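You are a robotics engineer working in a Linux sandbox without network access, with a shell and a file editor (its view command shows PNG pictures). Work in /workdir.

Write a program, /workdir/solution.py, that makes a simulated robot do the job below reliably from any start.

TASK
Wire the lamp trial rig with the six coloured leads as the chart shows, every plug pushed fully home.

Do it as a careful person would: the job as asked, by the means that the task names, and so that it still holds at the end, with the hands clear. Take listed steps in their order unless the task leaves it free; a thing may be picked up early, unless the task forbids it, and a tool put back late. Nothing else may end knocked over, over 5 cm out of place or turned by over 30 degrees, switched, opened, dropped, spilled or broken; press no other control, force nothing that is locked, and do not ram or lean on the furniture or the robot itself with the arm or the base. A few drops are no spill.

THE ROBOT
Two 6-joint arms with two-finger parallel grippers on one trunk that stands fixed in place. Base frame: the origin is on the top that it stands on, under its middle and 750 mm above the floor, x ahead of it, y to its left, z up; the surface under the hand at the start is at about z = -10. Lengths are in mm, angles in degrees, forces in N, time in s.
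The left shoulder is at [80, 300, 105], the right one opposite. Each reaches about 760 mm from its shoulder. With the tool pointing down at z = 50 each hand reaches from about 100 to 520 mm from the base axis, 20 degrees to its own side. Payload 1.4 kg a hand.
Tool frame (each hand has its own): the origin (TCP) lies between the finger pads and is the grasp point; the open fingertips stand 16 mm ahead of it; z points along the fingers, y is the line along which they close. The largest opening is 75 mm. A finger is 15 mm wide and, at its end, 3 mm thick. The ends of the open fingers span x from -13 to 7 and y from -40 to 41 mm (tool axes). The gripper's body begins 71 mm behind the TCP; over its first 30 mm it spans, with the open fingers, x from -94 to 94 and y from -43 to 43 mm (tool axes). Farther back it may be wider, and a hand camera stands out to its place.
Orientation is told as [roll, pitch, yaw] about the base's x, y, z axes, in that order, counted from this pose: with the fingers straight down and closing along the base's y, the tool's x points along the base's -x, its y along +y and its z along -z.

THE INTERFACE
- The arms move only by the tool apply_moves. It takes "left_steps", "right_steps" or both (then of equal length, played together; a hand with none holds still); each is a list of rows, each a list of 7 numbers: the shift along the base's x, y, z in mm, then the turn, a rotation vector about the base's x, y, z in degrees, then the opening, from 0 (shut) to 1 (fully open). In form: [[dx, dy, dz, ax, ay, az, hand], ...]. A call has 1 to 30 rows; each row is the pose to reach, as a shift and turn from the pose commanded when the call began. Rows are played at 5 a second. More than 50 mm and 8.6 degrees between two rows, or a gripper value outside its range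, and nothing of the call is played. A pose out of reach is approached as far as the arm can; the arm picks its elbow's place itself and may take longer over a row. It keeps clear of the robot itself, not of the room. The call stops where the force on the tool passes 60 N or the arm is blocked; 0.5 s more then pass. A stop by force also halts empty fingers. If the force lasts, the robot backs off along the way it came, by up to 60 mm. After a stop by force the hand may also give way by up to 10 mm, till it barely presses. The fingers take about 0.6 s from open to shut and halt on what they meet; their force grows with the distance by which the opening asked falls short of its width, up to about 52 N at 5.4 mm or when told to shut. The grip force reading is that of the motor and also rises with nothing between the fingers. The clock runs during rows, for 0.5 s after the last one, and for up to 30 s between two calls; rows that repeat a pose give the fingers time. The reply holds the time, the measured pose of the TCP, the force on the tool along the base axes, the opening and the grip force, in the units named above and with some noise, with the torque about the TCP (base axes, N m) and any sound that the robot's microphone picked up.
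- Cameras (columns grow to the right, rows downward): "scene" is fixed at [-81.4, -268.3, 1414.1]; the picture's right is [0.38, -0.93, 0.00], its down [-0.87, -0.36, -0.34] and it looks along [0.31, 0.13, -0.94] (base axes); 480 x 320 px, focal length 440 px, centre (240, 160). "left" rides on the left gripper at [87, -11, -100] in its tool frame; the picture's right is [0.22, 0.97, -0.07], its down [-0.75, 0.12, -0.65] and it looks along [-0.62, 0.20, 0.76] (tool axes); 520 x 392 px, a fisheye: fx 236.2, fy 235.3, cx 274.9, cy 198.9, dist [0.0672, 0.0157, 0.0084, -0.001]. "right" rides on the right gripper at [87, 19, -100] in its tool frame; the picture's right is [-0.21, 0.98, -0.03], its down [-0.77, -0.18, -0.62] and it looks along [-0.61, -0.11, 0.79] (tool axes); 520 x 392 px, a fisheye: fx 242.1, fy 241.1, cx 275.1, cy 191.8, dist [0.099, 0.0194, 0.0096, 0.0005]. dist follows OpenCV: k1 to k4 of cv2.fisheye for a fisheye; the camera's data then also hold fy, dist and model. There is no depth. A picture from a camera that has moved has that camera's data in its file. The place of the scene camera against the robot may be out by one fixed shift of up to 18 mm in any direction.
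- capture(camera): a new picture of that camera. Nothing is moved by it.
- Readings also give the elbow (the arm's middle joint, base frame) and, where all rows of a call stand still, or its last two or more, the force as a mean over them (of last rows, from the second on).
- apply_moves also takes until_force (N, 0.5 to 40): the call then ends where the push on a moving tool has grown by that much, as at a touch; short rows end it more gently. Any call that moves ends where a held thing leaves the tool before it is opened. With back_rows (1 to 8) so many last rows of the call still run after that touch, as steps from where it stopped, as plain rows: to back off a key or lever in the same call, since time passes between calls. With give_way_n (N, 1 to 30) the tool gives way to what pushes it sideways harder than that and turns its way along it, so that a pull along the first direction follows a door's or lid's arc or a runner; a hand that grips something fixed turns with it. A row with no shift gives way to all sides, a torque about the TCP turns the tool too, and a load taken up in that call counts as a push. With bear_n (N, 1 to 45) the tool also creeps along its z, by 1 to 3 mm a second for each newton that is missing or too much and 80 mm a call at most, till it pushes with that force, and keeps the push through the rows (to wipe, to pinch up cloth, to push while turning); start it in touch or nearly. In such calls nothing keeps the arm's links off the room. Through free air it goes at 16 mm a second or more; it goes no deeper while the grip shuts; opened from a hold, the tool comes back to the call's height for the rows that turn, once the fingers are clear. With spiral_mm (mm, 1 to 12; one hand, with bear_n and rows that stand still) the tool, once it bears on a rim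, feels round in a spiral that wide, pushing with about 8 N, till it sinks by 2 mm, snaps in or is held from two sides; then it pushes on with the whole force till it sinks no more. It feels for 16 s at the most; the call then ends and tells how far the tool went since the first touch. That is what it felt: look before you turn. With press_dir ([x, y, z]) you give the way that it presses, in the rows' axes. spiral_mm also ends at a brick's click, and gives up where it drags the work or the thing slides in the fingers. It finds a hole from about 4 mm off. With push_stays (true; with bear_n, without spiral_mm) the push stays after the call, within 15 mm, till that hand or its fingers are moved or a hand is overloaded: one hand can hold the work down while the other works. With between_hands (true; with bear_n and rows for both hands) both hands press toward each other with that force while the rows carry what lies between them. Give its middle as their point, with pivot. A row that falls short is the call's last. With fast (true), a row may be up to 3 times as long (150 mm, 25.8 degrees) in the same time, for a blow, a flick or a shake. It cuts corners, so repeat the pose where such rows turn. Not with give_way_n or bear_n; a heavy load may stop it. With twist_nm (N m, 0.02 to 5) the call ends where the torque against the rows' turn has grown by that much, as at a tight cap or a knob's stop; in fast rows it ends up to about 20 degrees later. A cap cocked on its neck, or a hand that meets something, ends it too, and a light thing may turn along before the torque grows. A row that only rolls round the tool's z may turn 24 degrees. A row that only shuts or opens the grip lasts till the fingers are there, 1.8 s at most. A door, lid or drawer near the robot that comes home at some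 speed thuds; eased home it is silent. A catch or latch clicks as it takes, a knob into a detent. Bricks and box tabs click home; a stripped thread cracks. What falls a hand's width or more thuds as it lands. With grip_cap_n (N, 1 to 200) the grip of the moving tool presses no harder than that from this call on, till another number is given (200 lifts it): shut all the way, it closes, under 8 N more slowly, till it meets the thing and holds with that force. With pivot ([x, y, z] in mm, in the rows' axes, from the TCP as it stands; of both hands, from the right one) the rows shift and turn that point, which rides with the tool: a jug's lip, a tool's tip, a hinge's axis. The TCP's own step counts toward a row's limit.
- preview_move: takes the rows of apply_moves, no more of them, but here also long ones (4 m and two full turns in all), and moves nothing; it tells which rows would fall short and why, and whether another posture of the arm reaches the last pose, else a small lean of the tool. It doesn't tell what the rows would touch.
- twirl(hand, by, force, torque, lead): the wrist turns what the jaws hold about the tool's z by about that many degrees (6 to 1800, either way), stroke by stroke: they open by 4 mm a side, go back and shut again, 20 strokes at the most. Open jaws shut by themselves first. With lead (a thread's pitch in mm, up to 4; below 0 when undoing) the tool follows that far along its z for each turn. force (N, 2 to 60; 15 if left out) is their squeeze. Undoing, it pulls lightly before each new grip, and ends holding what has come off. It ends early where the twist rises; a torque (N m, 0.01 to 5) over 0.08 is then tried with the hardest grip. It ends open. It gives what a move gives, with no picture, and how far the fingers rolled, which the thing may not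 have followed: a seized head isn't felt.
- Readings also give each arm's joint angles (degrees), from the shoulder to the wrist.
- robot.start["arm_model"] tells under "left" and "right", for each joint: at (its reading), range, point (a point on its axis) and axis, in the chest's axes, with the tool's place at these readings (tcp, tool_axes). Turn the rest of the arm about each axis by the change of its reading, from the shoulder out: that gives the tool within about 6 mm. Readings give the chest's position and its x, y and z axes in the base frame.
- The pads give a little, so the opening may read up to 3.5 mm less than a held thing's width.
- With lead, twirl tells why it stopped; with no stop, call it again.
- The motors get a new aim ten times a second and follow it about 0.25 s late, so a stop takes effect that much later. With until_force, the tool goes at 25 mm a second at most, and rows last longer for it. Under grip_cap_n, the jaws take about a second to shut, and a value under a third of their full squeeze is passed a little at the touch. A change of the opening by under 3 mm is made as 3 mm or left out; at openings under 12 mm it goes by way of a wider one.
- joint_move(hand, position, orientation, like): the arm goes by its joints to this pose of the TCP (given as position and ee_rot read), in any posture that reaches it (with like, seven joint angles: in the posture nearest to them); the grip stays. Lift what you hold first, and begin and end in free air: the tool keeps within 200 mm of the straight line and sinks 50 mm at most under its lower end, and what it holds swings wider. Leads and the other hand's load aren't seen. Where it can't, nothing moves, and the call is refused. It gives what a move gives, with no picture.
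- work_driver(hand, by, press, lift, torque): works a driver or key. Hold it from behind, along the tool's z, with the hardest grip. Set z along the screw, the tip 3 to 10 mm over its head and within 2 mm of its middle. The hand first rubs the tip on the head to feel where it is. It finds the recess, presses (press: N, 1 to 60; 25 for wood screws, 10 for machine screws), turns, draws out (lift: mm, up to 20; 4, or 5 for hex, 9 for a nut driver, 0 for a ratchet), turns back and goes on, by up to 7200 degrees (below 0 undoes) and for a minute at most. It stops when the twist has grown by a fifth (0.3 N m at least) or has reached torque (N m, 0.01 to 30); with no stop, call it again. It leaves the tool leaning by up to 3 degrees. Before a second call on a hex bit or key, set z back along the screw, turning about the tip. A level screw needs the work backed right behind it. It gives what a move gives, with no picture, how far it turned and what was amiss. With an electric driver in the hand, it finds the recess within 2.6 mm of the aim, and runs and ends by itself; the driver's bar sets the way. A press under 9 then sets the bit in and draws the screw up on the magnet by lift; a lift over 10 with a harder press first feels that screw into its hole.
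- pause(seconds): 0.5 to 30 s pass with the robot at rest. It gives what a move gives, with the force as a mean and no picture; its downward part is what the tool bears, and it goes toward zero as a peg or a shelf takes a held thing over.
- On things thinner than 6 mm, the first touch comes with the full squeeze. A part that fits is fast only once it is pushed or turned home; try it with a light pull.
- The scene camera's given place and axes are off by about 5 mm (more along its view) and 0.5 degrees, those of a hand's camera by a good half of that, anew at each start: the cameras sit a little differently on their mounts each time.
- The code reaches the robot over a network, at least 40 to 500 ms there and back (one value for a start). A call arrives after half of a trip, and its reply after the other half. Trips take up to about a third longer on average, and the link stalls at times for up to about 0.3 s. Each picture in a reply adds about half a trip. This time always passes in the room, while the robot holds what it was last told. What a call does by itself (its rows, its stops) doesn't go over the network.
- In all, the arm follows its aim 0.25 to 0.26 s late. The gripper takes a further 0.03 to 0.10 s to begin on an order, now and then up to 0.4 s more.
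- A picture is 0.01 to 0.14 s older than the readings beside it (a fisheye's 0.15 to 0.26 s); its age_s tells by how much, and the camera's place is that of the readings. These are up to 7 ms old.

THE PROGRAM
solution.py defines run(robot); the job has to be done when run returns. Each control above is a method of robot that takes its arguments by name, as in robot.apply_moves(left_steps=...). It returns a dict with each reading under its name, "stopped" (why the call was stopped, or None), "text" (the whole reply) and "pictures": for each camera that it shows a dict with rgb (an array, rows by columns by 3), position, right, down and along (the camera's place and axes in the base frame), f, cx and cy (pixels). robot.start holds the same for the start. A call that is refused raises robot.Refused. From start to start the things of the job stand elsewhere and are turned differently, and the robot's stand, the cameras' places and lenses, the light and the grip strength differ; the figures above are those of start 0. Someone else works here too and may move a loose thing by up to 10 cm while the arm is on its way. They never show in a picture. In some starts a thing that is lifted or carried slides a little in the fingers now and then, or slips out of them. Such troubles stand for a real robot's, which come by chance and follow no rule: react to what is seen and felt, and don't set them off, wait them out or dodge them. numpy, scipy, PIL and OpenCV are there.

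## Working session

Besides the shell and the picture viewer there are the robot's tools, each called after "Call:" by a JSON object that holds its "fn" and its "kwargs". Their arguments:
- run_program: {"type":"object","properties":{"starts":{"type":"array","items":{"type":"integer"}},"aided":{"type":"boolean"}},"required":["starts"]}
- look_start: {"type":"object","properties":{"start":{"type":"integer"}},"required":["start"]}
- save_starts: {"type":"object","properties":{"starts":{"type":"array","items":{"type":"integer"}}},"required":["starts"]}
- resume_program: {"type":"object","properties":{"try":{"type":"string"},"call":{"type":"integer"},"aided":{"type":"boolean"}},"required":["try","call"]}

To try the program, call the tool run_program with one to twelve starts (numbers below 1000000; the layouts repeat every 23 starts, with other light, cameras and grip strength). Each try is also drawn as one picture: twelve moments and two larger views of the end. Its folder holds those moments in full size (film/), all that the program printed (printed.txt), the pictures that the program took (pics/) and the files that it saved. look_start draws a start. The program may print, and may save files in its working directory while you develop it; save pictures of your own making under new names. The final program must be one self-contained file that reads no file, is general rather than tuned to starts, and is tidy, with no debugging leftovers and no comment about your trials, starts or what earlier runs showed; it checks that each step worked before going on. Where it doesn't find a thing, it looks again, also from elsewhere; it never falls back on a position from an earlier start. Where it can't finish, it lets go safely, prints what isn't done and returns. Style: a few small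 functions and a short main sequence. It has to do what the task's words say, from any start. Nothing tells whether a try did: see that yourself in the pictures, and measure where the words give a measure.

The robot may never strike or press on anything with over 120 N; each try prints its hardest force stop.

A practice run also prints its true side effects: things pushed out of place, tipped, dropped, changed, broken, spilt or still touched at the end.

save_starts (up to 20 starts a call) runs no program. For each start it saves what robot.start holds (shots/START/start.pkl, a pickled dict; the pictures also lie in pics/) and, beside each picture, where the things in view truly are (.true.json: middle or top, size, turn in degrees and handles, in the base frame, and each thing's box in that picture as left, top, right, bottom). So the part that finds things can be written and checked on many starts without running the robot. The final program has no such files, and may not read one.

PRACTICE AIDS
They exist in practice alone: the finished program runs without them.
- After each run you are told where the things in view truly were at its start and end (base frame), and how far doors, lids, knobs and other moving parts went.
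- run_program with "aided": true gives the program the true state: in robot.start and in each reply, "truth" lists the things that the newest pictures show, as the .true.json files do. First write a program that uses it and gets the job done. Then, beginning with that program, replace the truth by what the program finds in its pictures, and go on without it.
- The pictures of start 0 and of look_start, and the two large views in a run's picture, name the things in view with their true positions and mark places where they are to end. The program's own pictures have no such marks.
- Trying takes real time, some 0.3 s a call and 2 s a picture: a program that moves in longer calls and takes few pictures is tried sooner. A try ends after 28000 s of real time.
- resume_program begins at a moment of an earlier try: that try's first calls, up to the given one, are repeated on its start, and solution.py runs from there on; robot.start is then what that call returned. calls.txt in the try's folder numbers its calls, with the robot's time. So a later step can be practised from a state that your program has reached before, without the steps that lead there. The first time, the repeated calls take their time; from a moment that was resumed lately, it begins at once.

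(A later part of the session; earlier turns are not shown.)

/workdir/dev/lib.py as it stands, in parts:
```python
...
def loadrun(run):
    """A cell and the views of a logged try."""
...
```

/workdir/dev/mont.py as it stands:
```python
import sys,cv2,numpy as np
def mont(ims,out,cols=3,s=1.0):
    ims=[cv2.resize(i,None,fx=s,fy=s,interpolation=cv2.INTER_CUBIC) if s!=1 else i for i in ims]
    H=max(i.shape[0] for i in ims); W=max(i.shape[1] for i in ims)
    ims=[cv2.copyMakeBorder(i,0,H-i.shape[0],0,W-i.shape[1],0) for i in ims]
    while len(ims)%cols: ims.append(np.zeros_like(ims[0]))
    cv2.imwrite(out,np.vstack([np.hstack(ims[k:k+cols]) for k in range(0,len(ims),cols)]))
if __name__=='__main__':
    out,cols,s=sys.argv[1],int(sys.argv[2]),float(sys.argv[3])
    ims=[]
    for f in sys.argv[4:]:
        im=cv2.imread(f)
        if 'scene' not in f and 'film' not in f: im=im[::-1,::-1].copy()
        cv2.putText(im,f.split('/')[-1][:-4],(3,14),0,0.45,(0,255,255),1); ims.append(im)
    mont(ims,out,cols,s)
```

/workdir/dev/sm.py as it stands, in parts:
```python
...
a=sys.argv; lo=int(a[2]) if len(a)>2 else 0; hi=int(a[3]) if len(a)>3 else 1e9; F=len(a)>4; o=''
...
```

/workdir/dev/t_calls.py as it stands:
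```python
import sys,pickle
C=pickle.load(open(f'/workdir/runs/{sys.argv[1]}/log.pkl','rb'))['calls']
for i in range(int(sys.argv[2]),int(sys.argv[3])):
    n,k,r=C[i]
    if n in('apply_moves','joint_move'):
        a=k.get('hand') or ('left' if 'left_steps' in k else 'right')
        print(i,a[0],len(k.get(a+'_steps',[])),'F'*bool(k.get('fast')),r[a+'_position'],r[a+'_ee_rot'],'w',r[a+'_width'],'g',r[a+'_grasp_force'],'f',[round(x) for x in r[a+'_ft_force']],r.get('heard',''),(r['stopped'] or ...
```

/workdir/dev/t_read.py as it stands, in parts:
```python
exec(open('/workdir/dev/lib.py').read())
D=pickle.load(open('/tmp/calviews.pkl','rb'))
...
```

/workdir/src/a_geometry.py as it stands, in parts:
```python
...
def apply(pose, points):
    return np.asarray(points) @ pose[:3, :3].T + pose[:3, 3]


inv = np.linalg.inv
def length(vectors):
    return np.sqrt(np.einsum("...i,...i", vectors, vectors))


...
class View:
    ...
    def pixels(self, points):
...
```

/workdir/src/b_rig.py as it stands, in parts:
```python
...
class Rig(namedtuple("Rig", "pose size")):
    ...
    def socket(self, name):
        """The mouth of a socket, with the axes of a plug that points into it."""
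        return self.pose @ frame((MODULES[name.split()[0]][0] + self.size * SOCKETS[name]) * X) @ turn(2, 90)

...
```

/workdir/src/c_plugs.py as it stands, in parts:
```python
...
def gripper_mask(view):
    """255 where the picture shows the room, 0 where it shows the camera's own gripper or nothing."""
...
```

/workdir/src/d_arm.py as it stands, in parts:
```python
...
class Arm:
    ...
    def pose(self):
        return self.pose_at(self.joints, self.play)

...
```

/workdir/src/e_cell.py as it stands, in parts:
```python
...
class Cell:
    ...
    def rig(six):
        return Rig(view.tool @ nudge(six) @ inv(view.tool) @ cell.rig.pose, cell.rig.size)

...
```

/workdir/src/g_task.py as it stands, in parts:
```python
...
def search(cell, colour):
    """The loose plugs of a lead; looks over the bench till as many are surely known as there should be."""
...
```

Call:
{"fn": "run_program", "kwargs": {"starts": [2303,2319,2320,2305]}}

```text
start 2303: the program ran to its end; ended at 742 s after 499 calls; force stops 0; side effects: none; picture: runs/034_start2303/film.png
truly, at the start (base frame, mm): brown rig lead middle [390.0, 205.0, -1.0]; brown lead plug middle [332.0, 308.0, 3.0], turned -118.0 degrees; brown lead plug middle [348.0, 75.0, 3.0], turned -31.0 degrees; black rig lead middle [177.0, 188.0, -1.0]; black lead plug middle [202.0, 337.0, 3.0], turned 172.0 degrees; black lead plug middle [153.0, 39.0, 3.0], turned -5.0 degrees; purple rig lead middle [243.0, 140.0, 0.0]; purple lead plug middle [151.0, 250.0, 3.0], turned -119.0 degrees; purple lead plug middle [305.0, 9.0, 2.0], turned 17.0 degrees; red rig lead middle [200.0, -308.0, -1.0]; red lead plug middle [197.0, -107.0, 2.0], turned -16.0 degrees; red lead plug middle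 [155.0, -503.0, 2.0], turned 148.0 degrees; yellow rig lead middle [375.0, -297.0, -1.0]; yellow lead plug middle [397.0, -153.0, 3.0], turned -36.0 degrees; yellow lead plug middle [384.0, -451.0, 3.0], turned -180.0 degrees; white rig lead middle [284.0, -254.0, -1.0]
truly, at the end (base frame, mm): brown rig lead middle [341.0, 252.0, 27.0]; brown lead plug middle [419.0, 302.0, 38.0], turned 58.0 degrees; brown lead plug middle [419.0, 212.0, 38.0], turned -91.0 degrees; black rig lead middle [344.0, 84.0, 29.0]; black lead plug middle [419.0, 172.0, 38.0], turned -67.0 degrees; black lead plug middle [419.0, 14.0, 38.0], turned -91.0 degrees; purple rig lead middle [344.0, 28.0, 27.0]; purple lead plug middle [419.0, 94.0, 39.0], turned 87.0 degrees; purple lead plug middle [419.0, -27.0, 38.0], turned 96.0 degrees; red rig lead middle [341.0, -219.0, 20.0]; red lead plug middle [419.0, -73.0, 38.0], turned -87.0 degrees; red lead plug middle [420.0, -355.0, 39.0], turned -88.0 degrees; yellow rig lead middle [350.0, -201.0, 29.0]; yellow lead plug middle [419.0, -114.0, 38.0], turned -87.0 degrees; yellow lead plug middle [420.0, -263.0, 38.0], turned -93.0 degrees; white rig lead middle [344.0, -298.0, 21.0]
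red lead: the right arm stopped: out of reach
All twelve plugs are home.

start 2319: the program ran to its end; ended at 3652 s after 2871 calls; force stops 0; side effects: none; picture: runs/034_start2319/film.png
truly, at the start (base frame, mm): brown rig lead middle [286.0, 16.0, 2.0]; brown lead plug middle [295.0, 158.0, 5.0], turned -9.0 degrees; brown lead plug middle [341.0, -104.0, 5.0], turned -126.0 degrees; black rig lead middle [117.0, 6.0, 2.0]; black lead plug middle [89.0, 149.0, 5.0], turned 34.0 degrees; black lead plug middle [138.0, -140.0, 5.0], turned -148.0 degrees; purple rig lead middle [184.0, 32.0, 2.0]; purple lead plug middle [222.0, 153.0, 5.0], turned 134.0 degrees; red rig lead middle [249.0, -501.0, 3.0]; red lead plug middle [270.0, -306.0, 5.0], turned 17.0 degrees; red lead plug middle [300.0, -661.0, 5.0], turned -100.0 degrees; yellow rig lead middle [282.0, -437.0, 2.0]; yellow lead plug middle [309.0, -289.0, 5.0], turned -20.0 degrees; yellow lead plug middle [335.0, -562.0, 5.0], turned -119.0 degrees; white rig lead middle [238.0, -396.0, 2.0]; white lead plug middle [210.0, -204.0, 5.0], turned -143.0 degrees
truly, at the end (base frame, mm): brown rig lead middle [309.0, 131.0, 33.0]; brown lead plug middle [384.0, 184.0, 40.0], turned -86.0 degrees; brown lead plug middle [390.0, 93.0, 40.0], turned -89.0 degrees; black rig lead middle [327.0, -16.0, 37.0]; black lead plug middle [393.0, 54.0, 40.0], turned -64.0 degrees; purple rig lead middle [333.0, -101.0, 26.0]; red rig lead middle [353.0, -341.0, 19.0]; yellow rig lead middle [346.0, -317.0, 32.0]; white rig lead middle [360.0, -414.0, 18.0]
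black lead: the plug sticks part way in
black lead: the lead was not gripped
black lead: the lead was not gripped
black lead: the lead was not gripped
black lead: the lead was not gripped
black lead: the lead was not gripped
black lead: the lead was not gripped
black lead: the lead was not gripped
black lead: the lead was not gripped
yellow lead: the plug doesn't follow the hand
red lead: the red plug is not where it was seen
red lead: the plug didn't go into DRIVER 1
red lead: the left arm stopped: out of reach
black lead: the lead was not gripped
black lead: no black plug can be found and reached
black lead: the lead was not gripped
black lead: the lead was not gripped
black lead: the lead was not gripped
black lead: the lead was not gripped
black lead: the lead was not gripped
black lead: the lead was not gripped
black lead: the lead was not gripped
black lead: no black plug can be found and reached
black lead: the lead was not gripped
black lead: no black plug can be found and reached
CRASH RuntimeError('dev time limit')

start 2320: the program ran to its end; ended at 1039 s after 767 calls; force stops 0; side effects: none; picture: runs/034_start2320/film.png
truly, at the start (base frame, mm): brown rig lead middle [229.0, -95.0, -2.0]; brown lead plug middle [323.0, -154.0, 2.0], turned 113.0 degrees; black rig lead middle [138.0, -236.0, -2.0]; black lead plug middle [173.0, -388.0, 2.0], turned -176.0 degrees; purple rig lead middle [195.0, -65.0, 0.0]; purple lead plug middle [218.0, -200.0, 2.0], turned -26.0 degrees; red rig lead middle [381.0, -359.0, -2.0]; red lead plug middle [211.0, -263.0, 2.0], turned 61.0 degrees; red lead plug middle [470.0, -526.0, 2.0], turned -178.0 degrees; yellow rig lead middle [562.0, -355.0, -2.0]; yellow lead plug middle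 [449.0, -255.0, 2.0], turned -126.0 degrees; yellow lead plug middle [626.0, -493.0, 2.0], turned 13.0 degrees; white rig lead middle [514.0, -427.0, -2.0]; white lead plug middle [397.0, -276.0, 2.0], turned -128.0 degrees; white lead plug middle [519.0, -617.0, 2.0], turned -23.0 degrees
truly, at the end (base frame, mm): brown rig lead middle [152.0, 46.0, 22.0]; brown lead plug middle [176.0, 132.0, 37.0], turned -34.0 degrees; brown lead plug middle [238.0, 67.0, 38.0], turned 156.0 degrees; black rig lead middle [270.0, -74.0, 26.0]; black lead plug middle [267.0, 39.0, 38.0], turned -26.0 degrees; black lead plug middle [377.0, -74.0, 38.0], turned -47.0 degrees; purple rig lead middle [312.0, -116.0, 27.0]; purple lead plug middle [321.0, -17.0, 38.0], turned 130.0 degrees; purple lead plug middle [405.0, -103.0, 38.0], turned -50.0 degrees; red rig lead middle [481.0, -296.0, 25.0]; red lead plug middle [438.0, -136.0, 38.0], turned -43.0 degrees; red lead plug middle [635.0, -338.0, 38.0], turned 138.0 degrees; yellow rig lead middle [468.0, -275.0, 22.0]; yellow lead plug middle [466.0, -165.0, 38.0], turned -24.0 degrees; yellow lead plug middle [571.0, -272.0, 38.0], turned -47.0 degrees; white rig lead middle [541.0, -351.0, 27.0]
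white lead: the white plug is not where it was seen
All twelve plugs are home.

start 2305: the program ran to its end; ended at 879 s after 539 calls; force stops 0; side effects: none; picture: runs/034_start2305/film.png
truly, at the start (base frame, mm): brown rig lead middle [347.0, 154.0, -3.0]; brown lead plug middle [248.0, 255.0, 1.0], turned -127.0 degrees; brown lead plug middle [373.0, 27.0, 1.0], turned -29.0 degrees; black rig lead middle [100.0, 6.0, -3.0]; black lead plug middle [150.0, 142.0, 1.0], turned 151.0 degrees; black lead plug middle [152.0, -83.0, 1.0], turned 84.0 degrees; purple rig lead middle [293.0, 48.0, -3.0]; purple lead plug middle [281.0, 191.0, 1.0], turned 171.0 degrees; purple lead plug middle [352.0, -83.0, 1.0], turned 29.0 degrees; red rig lead middle [263.0, -447.0, -3.0]; red lead plug middle [205.0, -271.0, 1.0], turned 49.0 degrees; red lead plug middle [351.0, -613.0, 1.0], turned -129.0 degrees; yellow rig lead middle [347.0, -375.0, -2.0]; yellow lead plug middle [319.0, -236.0, 1.0], turned -128.0 degrees; yellow lead plug middle [334.0, -530.0, 1.0], turned -2.0 degrees; white rig lead middle [222.0, -329.0, -3.0]
truly, at the end (base frame, mm): brown rig lead middle [327.0, 165.0, 24.0]; brown lead plug middle [405.0, 216.0, 37.0], turned 88.0 degrees; brown lead plug middle [403.0, 126.0, 37.0], turned -91.0 degrees; black rig lead middle [326.0, 0.0, 29.0]; black lead plug middle [402.0, 85.0, 37.0], turned 63.0 degrees; black lead plug middle [400.0, -71.0, 38.0], turned -80.0 degrees; purple rig lead middle [325.0, -55.0, 26.0]; purple lead plug middle [401.0, 8.0, 37.0], turned 92.0 degrees; purple lead plug middle [399.0, -112.0, 37.0], turned -92.0 degrees; red rig lead middle [316.0, -300.0, 17.0]; red lead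 plug middle [398.0, -159.0, 37.0], turned -91.0 degrees; red lead plug middle [393.0, -441.0, 37.0], turned -96.0 degrees; yellow rig lead middle [320.0, -276.0, 19.0]; yellow lead plug middle [397.0, -200.0, 37.0], turned -84.0 degrees; yellow lead plug middle [395.0, -349.0, 37.0], turned 91.0 degrees; white rig lead middle [318.0, -386.0, 22.0]
All twelve plugs are home.
```

```bash
cd /workdir && for s in 2303 2320 2305; do echo == $s; python3 dev/sm.py 034_start$s | grep -v "w1[0-9.]*t*p* IN$" | cut -c1-330; done; echo; python3 dev/sm.py 034_start2319 0 1900 | cut -c1-330
```

```text
== 2303
 plain [1.8 1.8 1.8] [14 11 16] read_chart {'brown': ['SUPPLY OUT', 'SURGE IN'], 'black': ['SURGE OUT', 'DRIVER IN'], 'purple': ['DUSK OUT', 'DRIVER DIM'], 'red': ['DRIVER 1', 'COOL IN'], 'yellow': ['DRIVER 2', 'WARM IN'], 'white': ['DRIVER 3', 'AMBER IN']}
140 v32 bro move(322,325|153) 0.98 l(t-20)F (308,588|119) h33:.93 w12.5 lay
229 v45 whi (306,-36|61) 0.99 r(t36) DRIVER 3 h46:.98 w12.5ttppp|tttpp IN
316 v59 pur.. (203,149|124) 0.98 r(t36) DUSK OUT h61:.98 w12.5t held(1.0,-3.5,0)tttppp|t held(1.0,-3.5,0)tpp IN
410 v74 red (209,-98|75) 1.00 r(t36) DRIVER 1 <OOR>!right arm stopped: out of reach
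454 v80 red.. (216,-374|-110) 0.98 r(t36) COOL IN h83:.93 w12.5tttttppp IN check_sockets end [] real 1147
== 2320
 plain [1.3 1.4 1.4] [12 13 14] read_chart {'brown': ['SUPPLY OUT', 'SURGE IN'], 'black': ['SURGE OUT', 'DRIVER IN'], 'purple': ['DUSK OUT', 'DRIVER DIM'], 'red': ['DRIVER 1', 'COOL IN'], 'yellow': ['DRIVER 2', 'WARM IN'], 'white': ['DRIVER 3', 'AMBER IN']}
82 v23 bla~~~ move(91,-82|104) 0.95 l(t-0)F (154,-76|105) h24:.89 w12.4 lay
158 v30 bla.. move(166,-247|-95) 0.89 l(t35) (258,-213|-27) h33:.90 w12.4 lay
194 v33 bla. (255,-209|-39) 0.90 r(t36) DRIVER IN h35:.83 w12.4t held(-0.5,-2.7,-6)tttpp IN
245 v42 bro...~ drag(84,68|90) l(t-20)F (139,-35|90) lay
283 v45 bro... drag(92,60|75) r(t20) (182,2|75) lay
384 v57 pur. move(230,-283|-96) 0.98 r(t0) (320,-257|-23) h59:.99 w12.4 lay
443 v64 yel move(441,-247|148) 0.99 r(t-0)F (326,-184|95) h65:.94 w12.4 lay
528 v76 whi move(390,-269|142) 0.89 r(t-0)F (383,-219|88) !white plug is not where it was seen
543 v77 whi.. move(344,-271|-166) 0.89 r(t-0)F (361,-175|97) h80:.89 w12.4 lay
575 v80 whi... move(345,-171|134) 0.88 r(t0) (313,-212|68) h83:.97 w12.4 lay
699 v98 red. move(245,-322|156) 0.98 r(t20)F (354,-256|60) h100:.99 w12.4 lay
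725 v100 red. (348,-258|85) 0.99 r(t36) DRIVER 1 h102:.95 w12.4ttpp IN check_sockets end [] real 1574
== 2305
 plain [0.9 1. 1. ] [12 1 0] plain [1.1 1.1 1.3] [5 4 3] read_chart {'brown': ['SUPPLY OUT', 'SURGE IN'], 'black': ['SURGE OUT', 'DRIVER IN'], 'purple': ['DUSK OUT', 'DRIVER DIM'], 'red': ['DRIVER 1', 'COOL IN'], 'yellow': ['DRIVER 2', 'WARM IN'], 'white': ['DRIVER 3', 'AMBER IN']}
306 v60 bro move(250,253|139) 0.98 l(t-0)F (338,283|57) h61:.93 w12.5 lay
393 v71 bla~~ move(154,140|63) 0.85 l(t20)F (103,145|113) h72:.88 w12.5 lay
480 v78 bla. (160,-78|-114) 0.90 l(t36) DRIVER IN h80:.81 w12.1tttttpppp|tttpppp IN check_sockets end [] real 1236

 plain [0.1 0.2 0.7] [1 0 2] plain [1.1 1.4 1.5] [ 2 12 13] read_chart {'brown': ['SUPPLY OUT', 'SURGE IN'], 'black': ['SURGE OUT', 'DRIVER IN'], 'purple': ['DUSK OUT', 'DRIVER DIM'], 'red': ['DRIVER 1', 'COOL IN'], 'yellow': ['DRIVER 2', 'WARM IN'], 'white': ['DRIVER 3', 'AMBER IN']}
87 v24 bro (341,-102|-35) 1.00 l(t36) SURGE IN h25:.96 w12.0tttpppp IN
114 v28 bro. (288,173|24) 0.98 l(t40) SUPPLY OUT h30:.93 w12.0ttpppp IN
141 v33 pur (221,155|45) 1.00 r(t36) DUSK OUT h34:.95 w12.0ttttttppp IN
173 v37 pur. move(233,-95|-89) 0.99 l(t20) (314,-86|-29) h39:.00 w12.0 lay
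209 v39 pur. (314,-88|-31) 0.98 r(t36) DRIVER DIM h41:.95 w12.0ttttppp IN
240 v44 whi.x4 (305,-567|-24) 0.98 r(t36) AMBER IN h49:.94 w12.0tttpppp IN
282 v52 whi. move(219,-253|122) 0.96 r(t0) (299,-216|71) h54:.98 w12.3 lay
321 v54 whi. (297,-224|90) 0.96 r(t36) DRIVER 3 h56:.93 w12.0t held(0.2,-1.6,-4)tttpppp|tt held(0.2,-1.6,-4)tpppp|t held(0.2,-1.6,-4)tpppp IN
365 v61 bla.x5 (84,152|121) 0.84 r(t36) SURGE OUT h67:.90 w12.0ttppp IN
417 v70 bla. (160,-132|-123) 0.84 l(t36) DRIVER IN h72:.89 w12.0tt held(1.0,1.1,4)tpppppppp|tttpppppppp|ttttpppp|ttttpppp|tttt !plug sticks part way in
500 v75 bla.x18 drag(250,14|165) l(t-20)F (324,-10|165) !lead was not gripped
595 v90 bla.x7~.x12 drag(368,-170|0) l(t35)F (298,-136|0) !lead was not gripped
684 v106 bla.x19 drag(214,-464|120) r(t20)F (195,-393|120) !lead was not gripped
794 v125 bla.x16~~ drag(292,-26|75) l(t-0)F (328,36|75) lay
902 v139 bla~.x18 drag(112,-56|60) l(t-0)F (171,6|60) !lead was not gripped
1003 v156 bla.x17 drag(108,-56|60) l(t-0)F (189,-38|60) !lead was not gripped
1091 v171 bla.x13^.x4 drag(104,-62|60) l(t-0)F (168,-11|60) !lead was not gripped
1188 v186 bla.x13^.x4~ drag(96,-80|60) l(t-0)F (166,-55|60) !lead was not gripped
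1293 v201 bla.x17 drag(198,-250|45) r(t-20) (276,-187|45) !lead was not gripped
1395 v217 yel (326,-293|56) 0.80 r(t36) DRIVER 2 h218:.79 w12.3tt !plug doesn't follow hand lay
1416 v220 yel.x9 (331,-270|41) 0.79 r(t36) DRIVER 2 h228:.77 w12.0tttttppp IN
1475 v231 yel. (312,-477|-73) 0.98 r(t36) WARM IN h233:.94 w12.0tttpppp IN
1504 v236 red (334,-219|110) 0.99 r(t36) DRIVER 1 !red plug is not where it was seen
1511 v237 red.. (355,-220|95) 0.89 r(t36) DRIVER 1 h240:.80 w12.0tttpppp|tpppp|tttpppp|ttppppp|t held(0.5,-5.8,0)tpppppp|t held(0.5,-5.8,0)ttttppppp|t held(0.5,-6.0,0)tpppp|t held(0.5,-6.0,0)ttpppppp|ttpppppp|t held(1.2,3.1,4)tpppppppp| !plug didn't go into DRIVER 1 lay
1628 v251 red.. (335,-632|-82) 0.99 r(t40) COOL IN h254:.94 w12.0tttpppp IN
1665 v257 red. move(355,-187|99) 0.99 l(t-35)F (303,-214|80) h259:.90 w12.0 <OOR> !left arm stopped: out of reach
1701 v259 red. (298,-180|103) 0.99 r(t36) DRIVER 1 h261:.95 w12.0t held(0.0,-1.7,-5)ttpppp IN check_sockets
1752 v267 bla.x11~.x6 drag(198,-498|120) r(t20)F (173,-427|120) !lead was not gripped
1846 v284 bla.x13
```

View /workdir/runs/034_start2319/film.png

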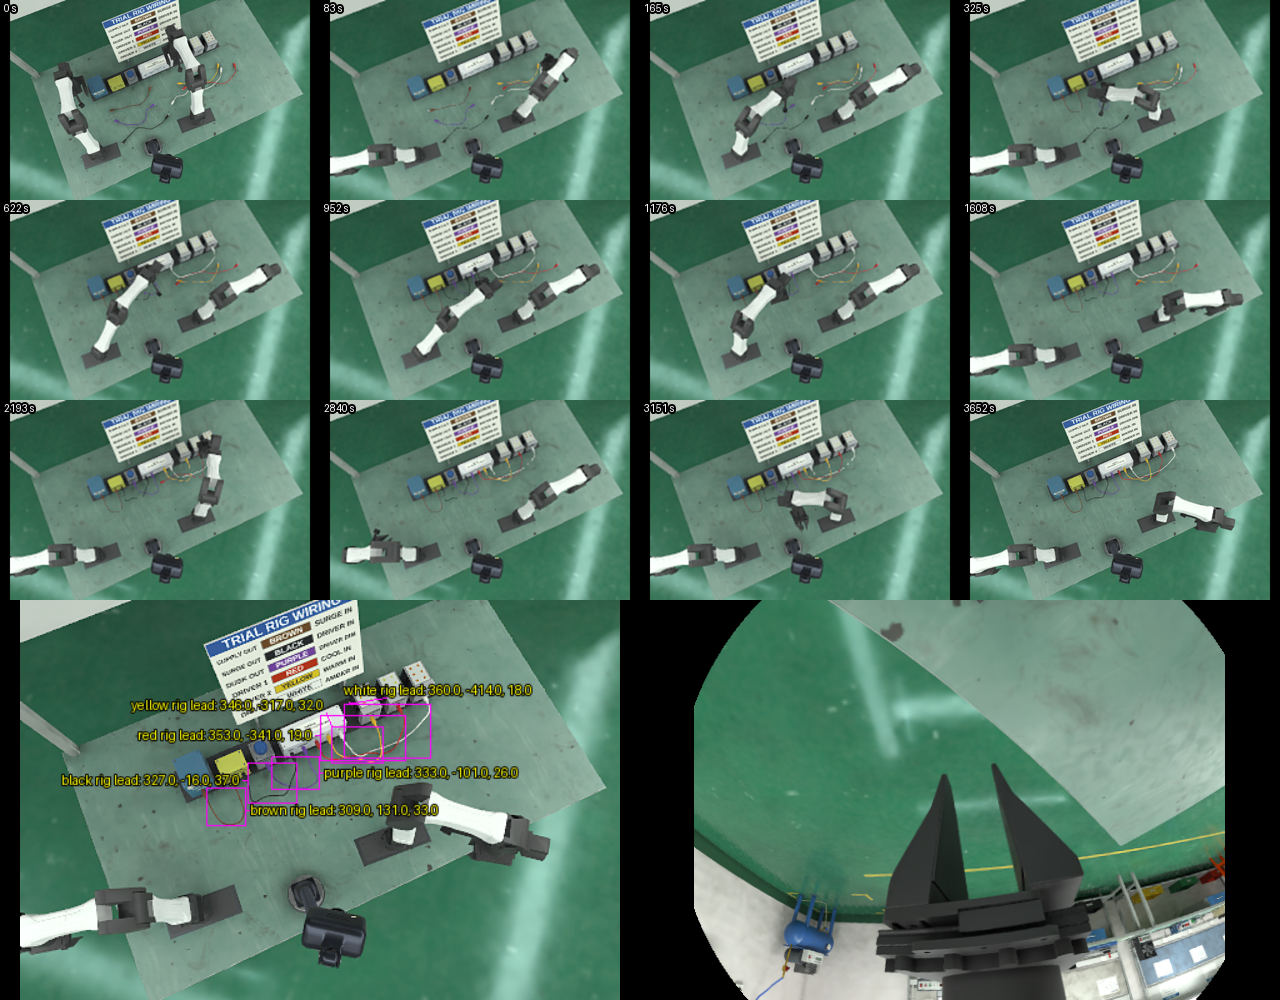

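```bash
cd /workdir && python3 dev/sm.py 034_start2319 417 499 f | sed 's/|/|\n/g' | cut -c1-700; python3 dev/t_calls.py 034_start2319 438 500 | cut -c1-150; cat > dev/t.py <<'E'
exec(open('dev/lib.py').read())
c,V,C=loadrun('034_start2319'); m=c.rig.socket('DRIVER IN'); L=[]
for i,v in enumerate(V):
    e=apply(inv(m),v.pose[:3,3]); p=v.pixels(m[:3,3])
    if i>74 and e[0]<-5 and 40<p[0]<480 and 40<p[1]<350 and gripper_mask(v)[int(p[1]),int(p[0])]: L.append((length(e)*(1+2*abs(e[0])/length(e)),i))
ims=[]
for _,i in [(0,73),(0,74)]+sorted(L)[:8]:
    v=V[i]; p=v.pixels(m[:3,3]).astype(int); im=cv2.resize(v.rgb[p[1]-40:p[1]+40,p[0]-40:p[0]+40,::-1],None,fx=4,fy=4,interpolation=cv2.INTER_CUBIC)[::-1,::-1].copy(); cv2.putText(im,str(i),(3,14),0,.5,(0,255,255),1); ims.append(im)
mont(ims,'v/a.png',5)
E
python3 dev/t.py
```

```text
417 v70 bla. (160,-132|
-123) 0.84 l(t36) DRIVER IN h72:.89 w12.0 0[-31. -7.6 23.6] t[-14.9 -4. -4.4] t[-6.6 -3.1 -1.8] held(1.0,1.1,4) 0[-5.8 -1.5 -0.2] t[ 1.4 -0.6 0.1] p[ 1.4 -0.6 0.1] p[ 3.5 -0.1 0.7] p[5.5 0.4 0.4] p[5.7 0.6 0.3] p[6.1 0.8 0.2] p[ 6.2 0.7 -0.1] p[8.6 1.8 0.6] p[10.9 2.7 1. ]|
 t[14.3 7.8 -1.5] t[16.2 2.4 -0.4] t[13.6 0.7 -1.6] p[12.9 1.1 -1.8] p[11.8 -0.3 -2.2] p[12.5 -0.6 -1.8] p[13.7 -0.9 -1.2] p[13.9 -0.4 -1.7] p[15.1 -0.5 -1.6] p[18.4 0.8 -0.3] p[18.7 1.4 -0.5]|
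 t[12.3 6.4 -0.6] t[14.5 3.6 -1.3] t[15.5 1.4 -1.2] t[16.2 0.4 -1.2] p[15.9 0.7 -1.3] p[14.7 -0.5 -1.8] p[14.5 -0.7 -1.6] p[14.8 -0.6 -1.7]|
 t[13.7 6.6 -1.3] t[15.4 3.7 -1.3] t[16.3 1.6 -1.1] t[17. -1. -1.7] p[16.2 0.9 -1.8] p[15.3 0.1 -1.8] p[15. -0.3 -1.9] p[14.8 -0.6 -1.9]|
 t[12.2 6.8 -0.5] t[14.7 3.3 -1.3] t[15.9 2. -2.2] t[16.1 -0.5 -0.5] !plug sticks part way in
440 l 23  [364.1, -113.9, 80.0] [-0.2, -33.3, 4.0] w 12.0 g 50.8 f [-1, 2, -1]  
442 l 12  [379.7, -110.2, 51.7] [0.0, -33.4, 4.7] w 11.8 g 50.7 f [-2, 3, -1]  
443 l 12  [387.9, -108.7, 54.3] [-0.5, -33.7, 5.0] w 11.8 g 50.9 f [-1, 3, 0]  
445 l 12  [395.1, -106.5, 55.3] [-0.5, -31.8, 4.5] w 11.8 g 50.6 f [-2, 3, -1]  
446 l 6 F [397.2, -105.9, 56.1] [-0.5, -32.0, 4.1] w 11.8 g 51.3 f [0, 1, -1]  
447 l 8 F [399.1, -105.0, 55.6] [-0.1, -32.0, 3.8] w 11.8 g 51.2 f [-1, 1, -2]  
448 l 10 F [399.4, -104.8, 55.5] [-0.1, -32.1, 3.7] w 11.8 g 51.3 f [-1, -2, 2]  
449 l 10 F [399.7, -104.5, 55.3] [0.1, -32.0, 3.4] w 11.8 g 51.2 f [-2, 0, 0]  
450 l 12 F [399.6, -104.8, 55.2] [-0.1, -32.1, 3.6] w 11.8 g 50.8 f [-2, 2, -1]  
451 l 12 F [402.4, -103.4, 55.9] [-0.5, -32.7, 4.6] w 11.8 g 51.3 f [-4, 3, -4]  stopped in row 7 (left hand): the arm was blocked (hand on something 
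452 l 12 F [404.6, -102.5, 56.0] [-1.5, -33.4, 5.8] w 11.8 g 50.9 f [-8, 3, -4]  stopped in row 6 (left hand): the arm was blocked (hand on something 
453 l 8  [397.1, -107.2, 55.8] [-1.6, -33.3, 6.3] w 11.8 g 50.8 f [3, -4, 1]  
454 l 3  [390.3, -100.9, 53.7] [0.7, -32.2, 4.8] w 26.9 g 0.4 f [1, -1, -1]  
455 l 12  [398.8, -98.3, 53.4] [1.4, -34.7, 4.4] w 26.9 g 0.1 f [-3, 3, -1]  
456 l 12  [399.8, -104.4, 54.0] [1.3, -35.0, 4.4] w 26.9 g 0.0 f [-2, 2, 0]  
457 l 12  [397.4, -106.2, 53.0] [1.4, -34.9, 4.2] w 26.9 g 0.1 f [-2, 4, 0]  
458 l 3  [396.9, -105.7, 52.8] [1.5, -34.5, 4.1] w 12.0 g 51.3 f [-3, 4, 1]  
459 l 6 F [397.4, -105.1, 52.8] [0.9, -34.6, 2.9] w 12.0 g 50.6 f [-2, -2, 6]  
460 l 8 F [398.2, -105.3, 53.1] [0.7, -34.7, 3.1] w 12.0 g 50.8 f [-1, 1, 2]  
461 l 8 F [399.3, -105.5, 53.6] [1.6, -34.2, 2.7] w 12.0 g 51.0 f [0, -1, 4]  
462 l 10 F [399.6, -105.1, 53.3] [0.9, -34.5, 3.1] w 12.0 g 51.3 f [-2, 1, 4]  
463 l 12 F [400.8, -105.0, 53.3] [0.4, -34.8, 3.5] w 12.0 g 51.1 f [0, -1, 7]  
464 l 12 F [404.2, -103.4, 54.1] [0.6, -35.1, 4.1] w 12.0 g 50.9 f [-3, 4, -4]  stopped in row 7 (left hand): the arm was blocked (hand on something o
465 l 12 F [404.5, -103.3, 54.1] [-0.6, -35.4, 5.6] w 12.0 g 51.0 f [-7, 4, -4]  stopped in row 7 (left hand): the arm was blocked (hand on something 
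466 l 9  [397.8, -107.5, 54.1] [-2.5, -36.3, 7.0] w 12.0 g 51.0 f [6, -3, 0]  
467 l 3  [384.2, -104.4, 49.8] [0.0, -35.1, 5.0] w 26.9 g 0.0 f [2, -3, 1]  
468 l 12  [397.7, -98.9, 53.5] [1.0, -35.4, 4.6] w 26.9 g 0.1 f [-1, 2, 0]  
469 l 12  [399.2, -102.3, 52.8] [1.1, -35.5, 4.6] w 26.9 g 0.1 f [-2, 3, 0]  
470 l 12  [399.6, -105.3, 53.1] [1.3, -35.2, 4.7] w 26.9 g 0.1 f [-2, 4, 0]  
471 l 12  [400.2, -106.4, 53.0] [1.1, -35.4, 4.6] w 26.9 g 0.1 f [-2, 3, -1]  
472 l 3  [400.2, -105.7, 53.0] [1.3, -35.2, 4.5] w 12.0 g 50.9 f [-2, 3, 0]  
473 l 6 F [400.3, -105.2, 53.0] [1.0, -34.8, 3.1] w 12.0 g 50.7 f [-2, 0, 5]  
474 l 8 F [400.1, -105.3, 53.4] [1.0, -34.7, 3.0] w 12.0 g 51.0 f [-1, -2, 5]  
475 l 8 F [400.4, -105.2, 53.2] [0.9, -34.7, 3.0] w 12.0 g 50.8 f [-1, 0, 4]  
476 l 9  [397.2, -107.6, 54.2] [-2.4, -36.3, 7.1] w 12.0 g 51.2 f [5, -4, 0]  
477 l 3  [385.5, -105.0, 50.4] [0.0, -35.2, 5.2] w 26.9 g 0.0 f [2, -3, 0]  
478 l 12  [398.8, -98.8, 52.8] [1.1, -35.1, 4.5] w 27.2 g 0.5 f [-2, 3, 0]  
479 l 12  [399.6, -102.7, 53.0] [1.0, -35.2, 4.8] w 26.9 g 0.0 f [-2, 3, -1]  
480 l 12  [399.9, -105.2, 53.3] [1.3, -35.1, 4.3] w 26.9 g 0.1 f [-2, 3, -2]  
481 l 12  [400.7, -107.8, 52.7] [1.2, -35.0, 4.4] w 26.9 g 0.1 f [-2, 3, -1]  
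482 l 3  [400.2, -105.7, 52.8] [2.0, -34.8, 4.0] w 12.0 g 51.0 f [-2, 2, 0]  
483 l 6 F [400.0, -105.3, 52.6] [0.0, -35.5, 3.9] w 12.0 g 51.4 f [0, -2, 5]  
484 l 8 F [400.2, -105.2, 52.6] [-0.1, -35.4, 3.9] w 12.0 g 50.7 f [-1, -1, 5]  
485 l 8 F [400.4, -105.1, 52.6] [-0.6, -35.3, 4.0] w 12.0 g 50.7 f [-1, -1, 5]  
486 l 9  [397.4, -107.2, 53.6] [-2.3, -36.4, 6.8] w 12.0 g 51.0 f [6, -4, 0]  
487 l 3  [384.7, -101.6, 50.5] [0.8, -35.0, 4.8] w 27.2 g 0.6 f [2, -2, 1]  
488 l 12  [397.2, -98.8, 53.6] [0.9, -35.0, 4.6] w 27.2 g 0.5 f [-1, 2, 0]  
489 l 12  [399.2, -102.8, 53.0] [1.1, -35.2, 4.6] w 27.2 g 0.0 f [-1, 2, -1]  
490 l 12  [399.7, -104.8, 52.1] [1.4, -35.2, 4.4] w 27.2 g 0.1 f [-1, 4, 0]  
491 l 12  [399.9, -107.3, 53.8] [1.0, -35.4, 4.7] w 27.2 g 0.0 f [-2, 3, -1]  
492 l 3  [399.8, -105.9, 53.5] [2.0, -35.0, 4.1] w 12.0 g 50.9 f [-2, 5, 0]  
493 l 5  [396.8, -108.1, 54.4] [0.6, -37.1, 6.6] w 12.0 g 51.7 f [5, -4, 1]  
494 l 8  [393.8, -108.2, 53.3] [-0.5, -41.8, 8.9] w 12.3 g 51.3 f [13, -5, -2]  
496 l 23  [391.3, -106.4, 60.1] [24.9, -35.4, -78.5] w 21.0 g 50.4 f [2, 0, -4]  stopped in row 22 (left hand): the arm was blocked; the commanded pos
497 l 8  [258.3, -127.1, 56.6] [-1.3, -19.6, -69.3] w 0.0 g 38.5 f [-1, 0, 0]  stopped in row 8 (left hand): the held thing left the tool; the comman
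498 l 3  [257.5, -127.1, 56.2] [-1.3, -19.4, -69.3] w 22.1 g 0.2 f [0, 0, -1]  
499 l 3  [260.6, -125.5, 84.1] [-1.3, -19.4, -69.1] w 22.1 g 0.0 f [1, 0, -1]  Traceback (most recent call last):
  File "/workdir/dev/t.py", line 8, in <module>
    v=V[i]; p=v.pixels(m[:3,3]).astype(int); im=cv2.resize(v.rgb[p[1]-40:p[1]+40,p[0]-40:p[0]+40,::-1],None,fx=4,fy=4,interpolation=cv2.INTER_CUBIC)[::-1,::-1].copy(); cv2.putText(im,str(i),(3,14),0,.5,(0,255,255),1); ims.append(im)
                                                ~~~~~~~~~~^^^^^^^^^^^^^^^^^^^^^^^^^^^^^^^^^^^^^^^^^^^^^^^^^^^^^^^^^^^^^^^^^^^^^^^^^^^^^^^^^^^^^^^^^^
cv2.error: OpenCV(4.12.0) /io/opencv/modules/imgproc/src/resize.cpp:4208: error: (-215:Assertion failed) !ssize.empty() in function 'resize'
```

View /workdir/v/a.png

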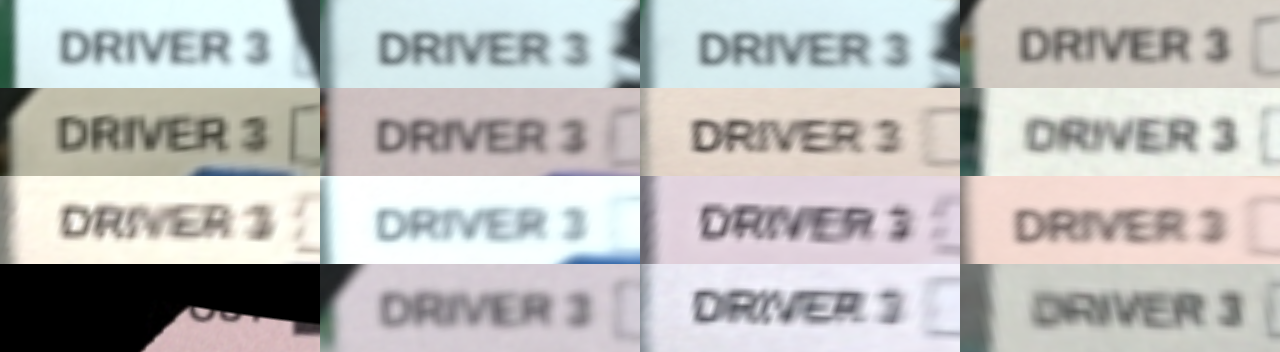

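```bash
cd /workdir && cat > dev/t.py <<'E'
exec(open('dev/lib.py').read())
c,V,C=loadrun('034_start2319'); m=c.rig.socket('DRIVER IN'); L=[]
print([(i,x[0][:5],x[2].get('heard')) for i,x in enumerate(C) if 'heard' in x[2]['text']])
print(C[451][2]['text'])
for i,v in enumerate(V):
    e=apply(inv(m),v.pose[:3,3]); p=v.pixels(m[:3,3])
    if i>74 and e[0]<-5 and 40<p[0]<480 and 40<p[1]<350 and gripper_mask(v)[int(p[1]),int(p[0])]: L.append((length(e)*(1+2*abs(e[0])/length(e)),i))
ims=[]
for _,i in [(0,74),(0,75)]+sorted(L)[:8]:
    v=V[i]; p=v.pixels(m[:3,3]).astype(int); im=cv2.resize(v.rgb[p[1]-40:p[1]+40,p[0]-40:p[0]+40,::-1],None,fx=4,fy=4,interpolation=cv2.INTER_CUBIC)[::-1,::-1].copy(); cv2.putText(im,str(i),(3,14),0,.5,(0,255,255),1); ims.append(im)
mont(ims,'v/a.png',5)
E
python3 dev/t.py
```

```text
[(111, 'apply', 'snap'), (138, 'apply', 'snap'), (170, 'apply', 'snap'), (237, 'apply', 'snap'), (279, 'apply', 'snap'), (362, 'apply', 'snap'), (414, 'apply', 'snap'), (1472, 'apply', 'snap'), (1501, 'apply', 'snap'), (1662, 'apply', 'snap'), (1733, 'apply', 'snap')]
time_s: 636.1
left_position: [402.4, -103.4, 55.9]
left_ee_rot: [-0.5, -32.7, 4.6]
left_ft_force: [-4.2, 3.0, -3.8]
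left_moment: [-0.24, -0.4, -0.13]
left_width: 11.8
left_grasp_force: 51.3
left_joint angles: [54.5, 50.6, 0.0, 49.4, 61.4, 117.3, 54.4]
left_elbow: [190.0, 118.0, 272.8]
right_position: [110.3, -591.0, 146.2]
right_ee_rot: [-0.1, -5.5, -79.8]
right_ft_force: [-0.8, -0.6, 0.5]
right_moment: [-0.03, -0.03, 0.01]
right_width: 27.2
right_grasp_force: 0.0
right_joint angles: [-80.2, 9.9, 0.0, 88.3, 76.3, 90.1, -0.3]
right_elbow: [71.2, -364.1, 365.0]
left joints allow a turn about the tool's z of: [180.0, -60.0]
chest position: [0.2, 0.1, 105.0]
chest axes: [[1.0, 0.0003, 0.0], [-0.0003, 1.0, 0.0], [0.0, 0.0, 1.0]]
stops so far: 6
stopped in row 7 (left hand): the arm was blocked (hand on something outside); the commanded pose is now the measured one
```

View /workdir/v/a.png

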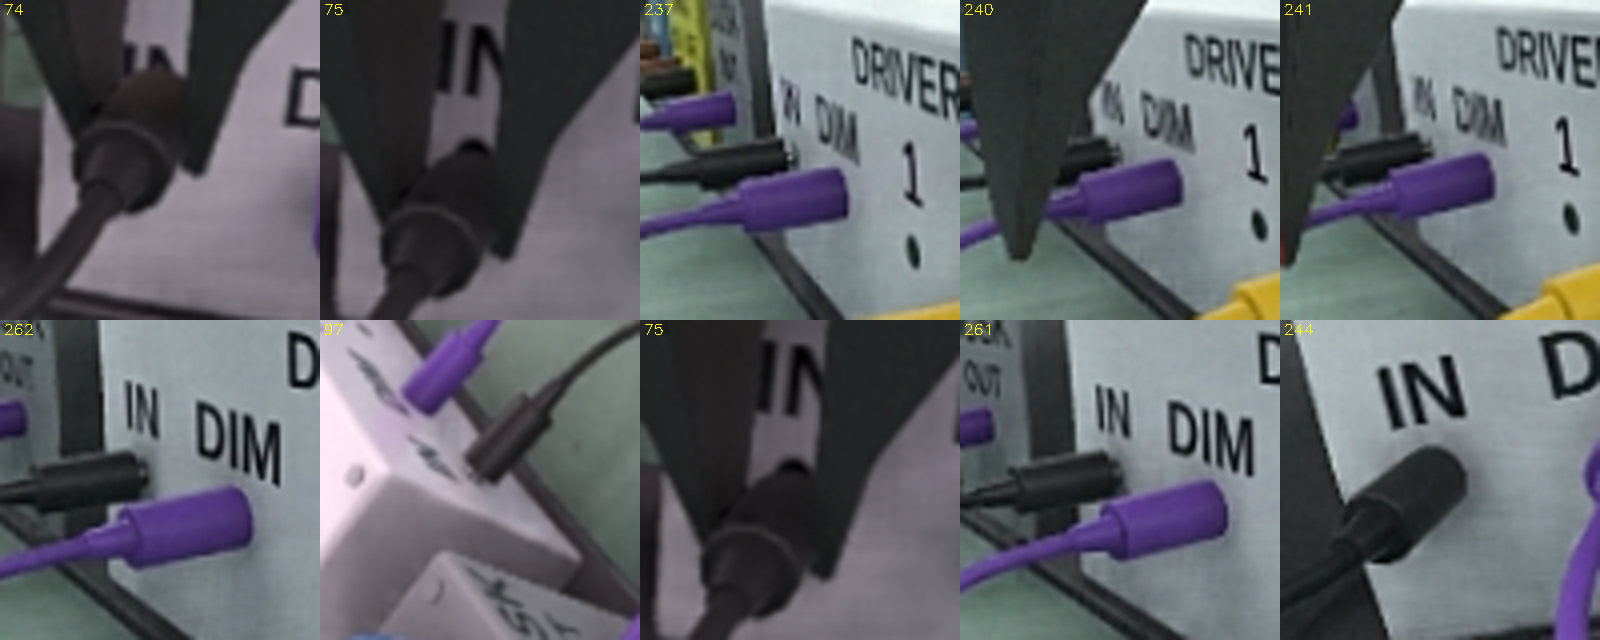

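```bash
cd /workdir && cat > dev/t_snap.py <<'E'
import sys,re,glob
P=7,17,25,32,38,43,47,99,99,99
for f in sorted(glob.glob('runs/*/dev.txt')):
    run=f.split('/')[1]
    if run<sys.argv[1]: continue
    o=[]; n=0
    for l in open(f):
        m=re.search(r'plan plug_in \S+ \S+ (\w)\w+\((\S+) (.*)',l)
        if m: who=m[1]+m[3][:3]+m[3][-1]+('F' if m[2].endswith('F') else ''); tries=[]
        if ' F p ' in l: n+=1
        if 'push_in' in l:
            if 'True' in l: o.append((P[n-1],who+''.join('/%d'%t for t in tries if t>=43)))
            else: tries.append(P[n-2])
            n=0
    o.sort(); med=o[len(o)//2][0] if o else 0
    print(run[:3],run[9:],' '.join('%d%s'%(p,w if p>med or '/' in w else '') for p,w in o))
E
python3 dev/t_snap.py 023
```

```text
Traceback (most recent call last):
  File "/workdir/dev/t_snap.py", line 13, in <module>
    else: tries.append(P[n-2])
                       ~^^^^^
IndexError: tuple index out of range
```

```bash
cd /workdir && sed -i 's/^P=.*/P=[7,17,25,32,38,43,47]+[99]*50/' dev/t_snap.py && python3 dev/t_snap.py 025
```

```text
025 46 7 25 25 25 25 25 25 25 25 38lSUPT 38rAMBN 38rDRI2
025 47 38 38 38 38 38 47 47 47 99rDUST 99rWARN
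025 48 25 25 25 25 25 25 25 25 25 25 25 25
025 51 25 25 25 25 25 25 25 25 25 38rDRI1 38rDUST 99rWARN
025 53 25 25 38 38 38 38 38 38 47lDRIN 47rDRI1 47rDRI2 47rWARN
025 66 25 25 25 25 38 38 38 38 38 47rDRI2
026 70 17 17 17 17 17 17 17 17 25rDRI3 32rDRI2
026 89 
027 54 
027 55 17 17 17 17 17 17 17 17 17 17 25rDRI2 25rWARN
027 56 17 17 17 17 17 17 17 17 17 25lDRIN 25lSURT 25rAMBN
027 57 7 17 17 17 17 17 17 17 17 17 17 17
031 59 25 32 32 32 32 32 32 32 32 32 32 47lSURN
031 60 17 25 25 25 25 25 25 25 25 32lDRIN 32lSUPT 32rDRI3
031 62 17 17 17 17 17 17 17 17 17 17 17 25lSUPT
031 77 17 17 17 25 25 25 25 25 25 25 25 32rSURT
032 112 17 17 17 17 17 17 17 17 17 17 17 17
032 63 17 25 25 25 25 25 25 25 25 32lSURN 32lSURT 32rAMBN
032 64 17 17 17 17 17 17 17 17 17 17 17 17
032 65 17 17 17 17 17 17 17 17 17 17 17 25lDRIN
032 67 32 32 32 32 32 32 32 32 32 32 32 32
033 116 25 25 25 25 25 32 32 32 32 32 32 32
033 93 17 17 25 25 25 25 25 25 32rDRIM 32rDUST 32rSURT 47lSURN
034 2303 17 17 17 17 17 17 17 17 25lDRIN 25lSURT 25rCOON 32lSURN
034 2305 25 25 25 25 25 32 32 32 32 32 32 32
034 2319 25 25 25 25 32 32 32 32 32 32 32
034 2320 7 17 17 17 17 17 17 17 17 17 17 17
```

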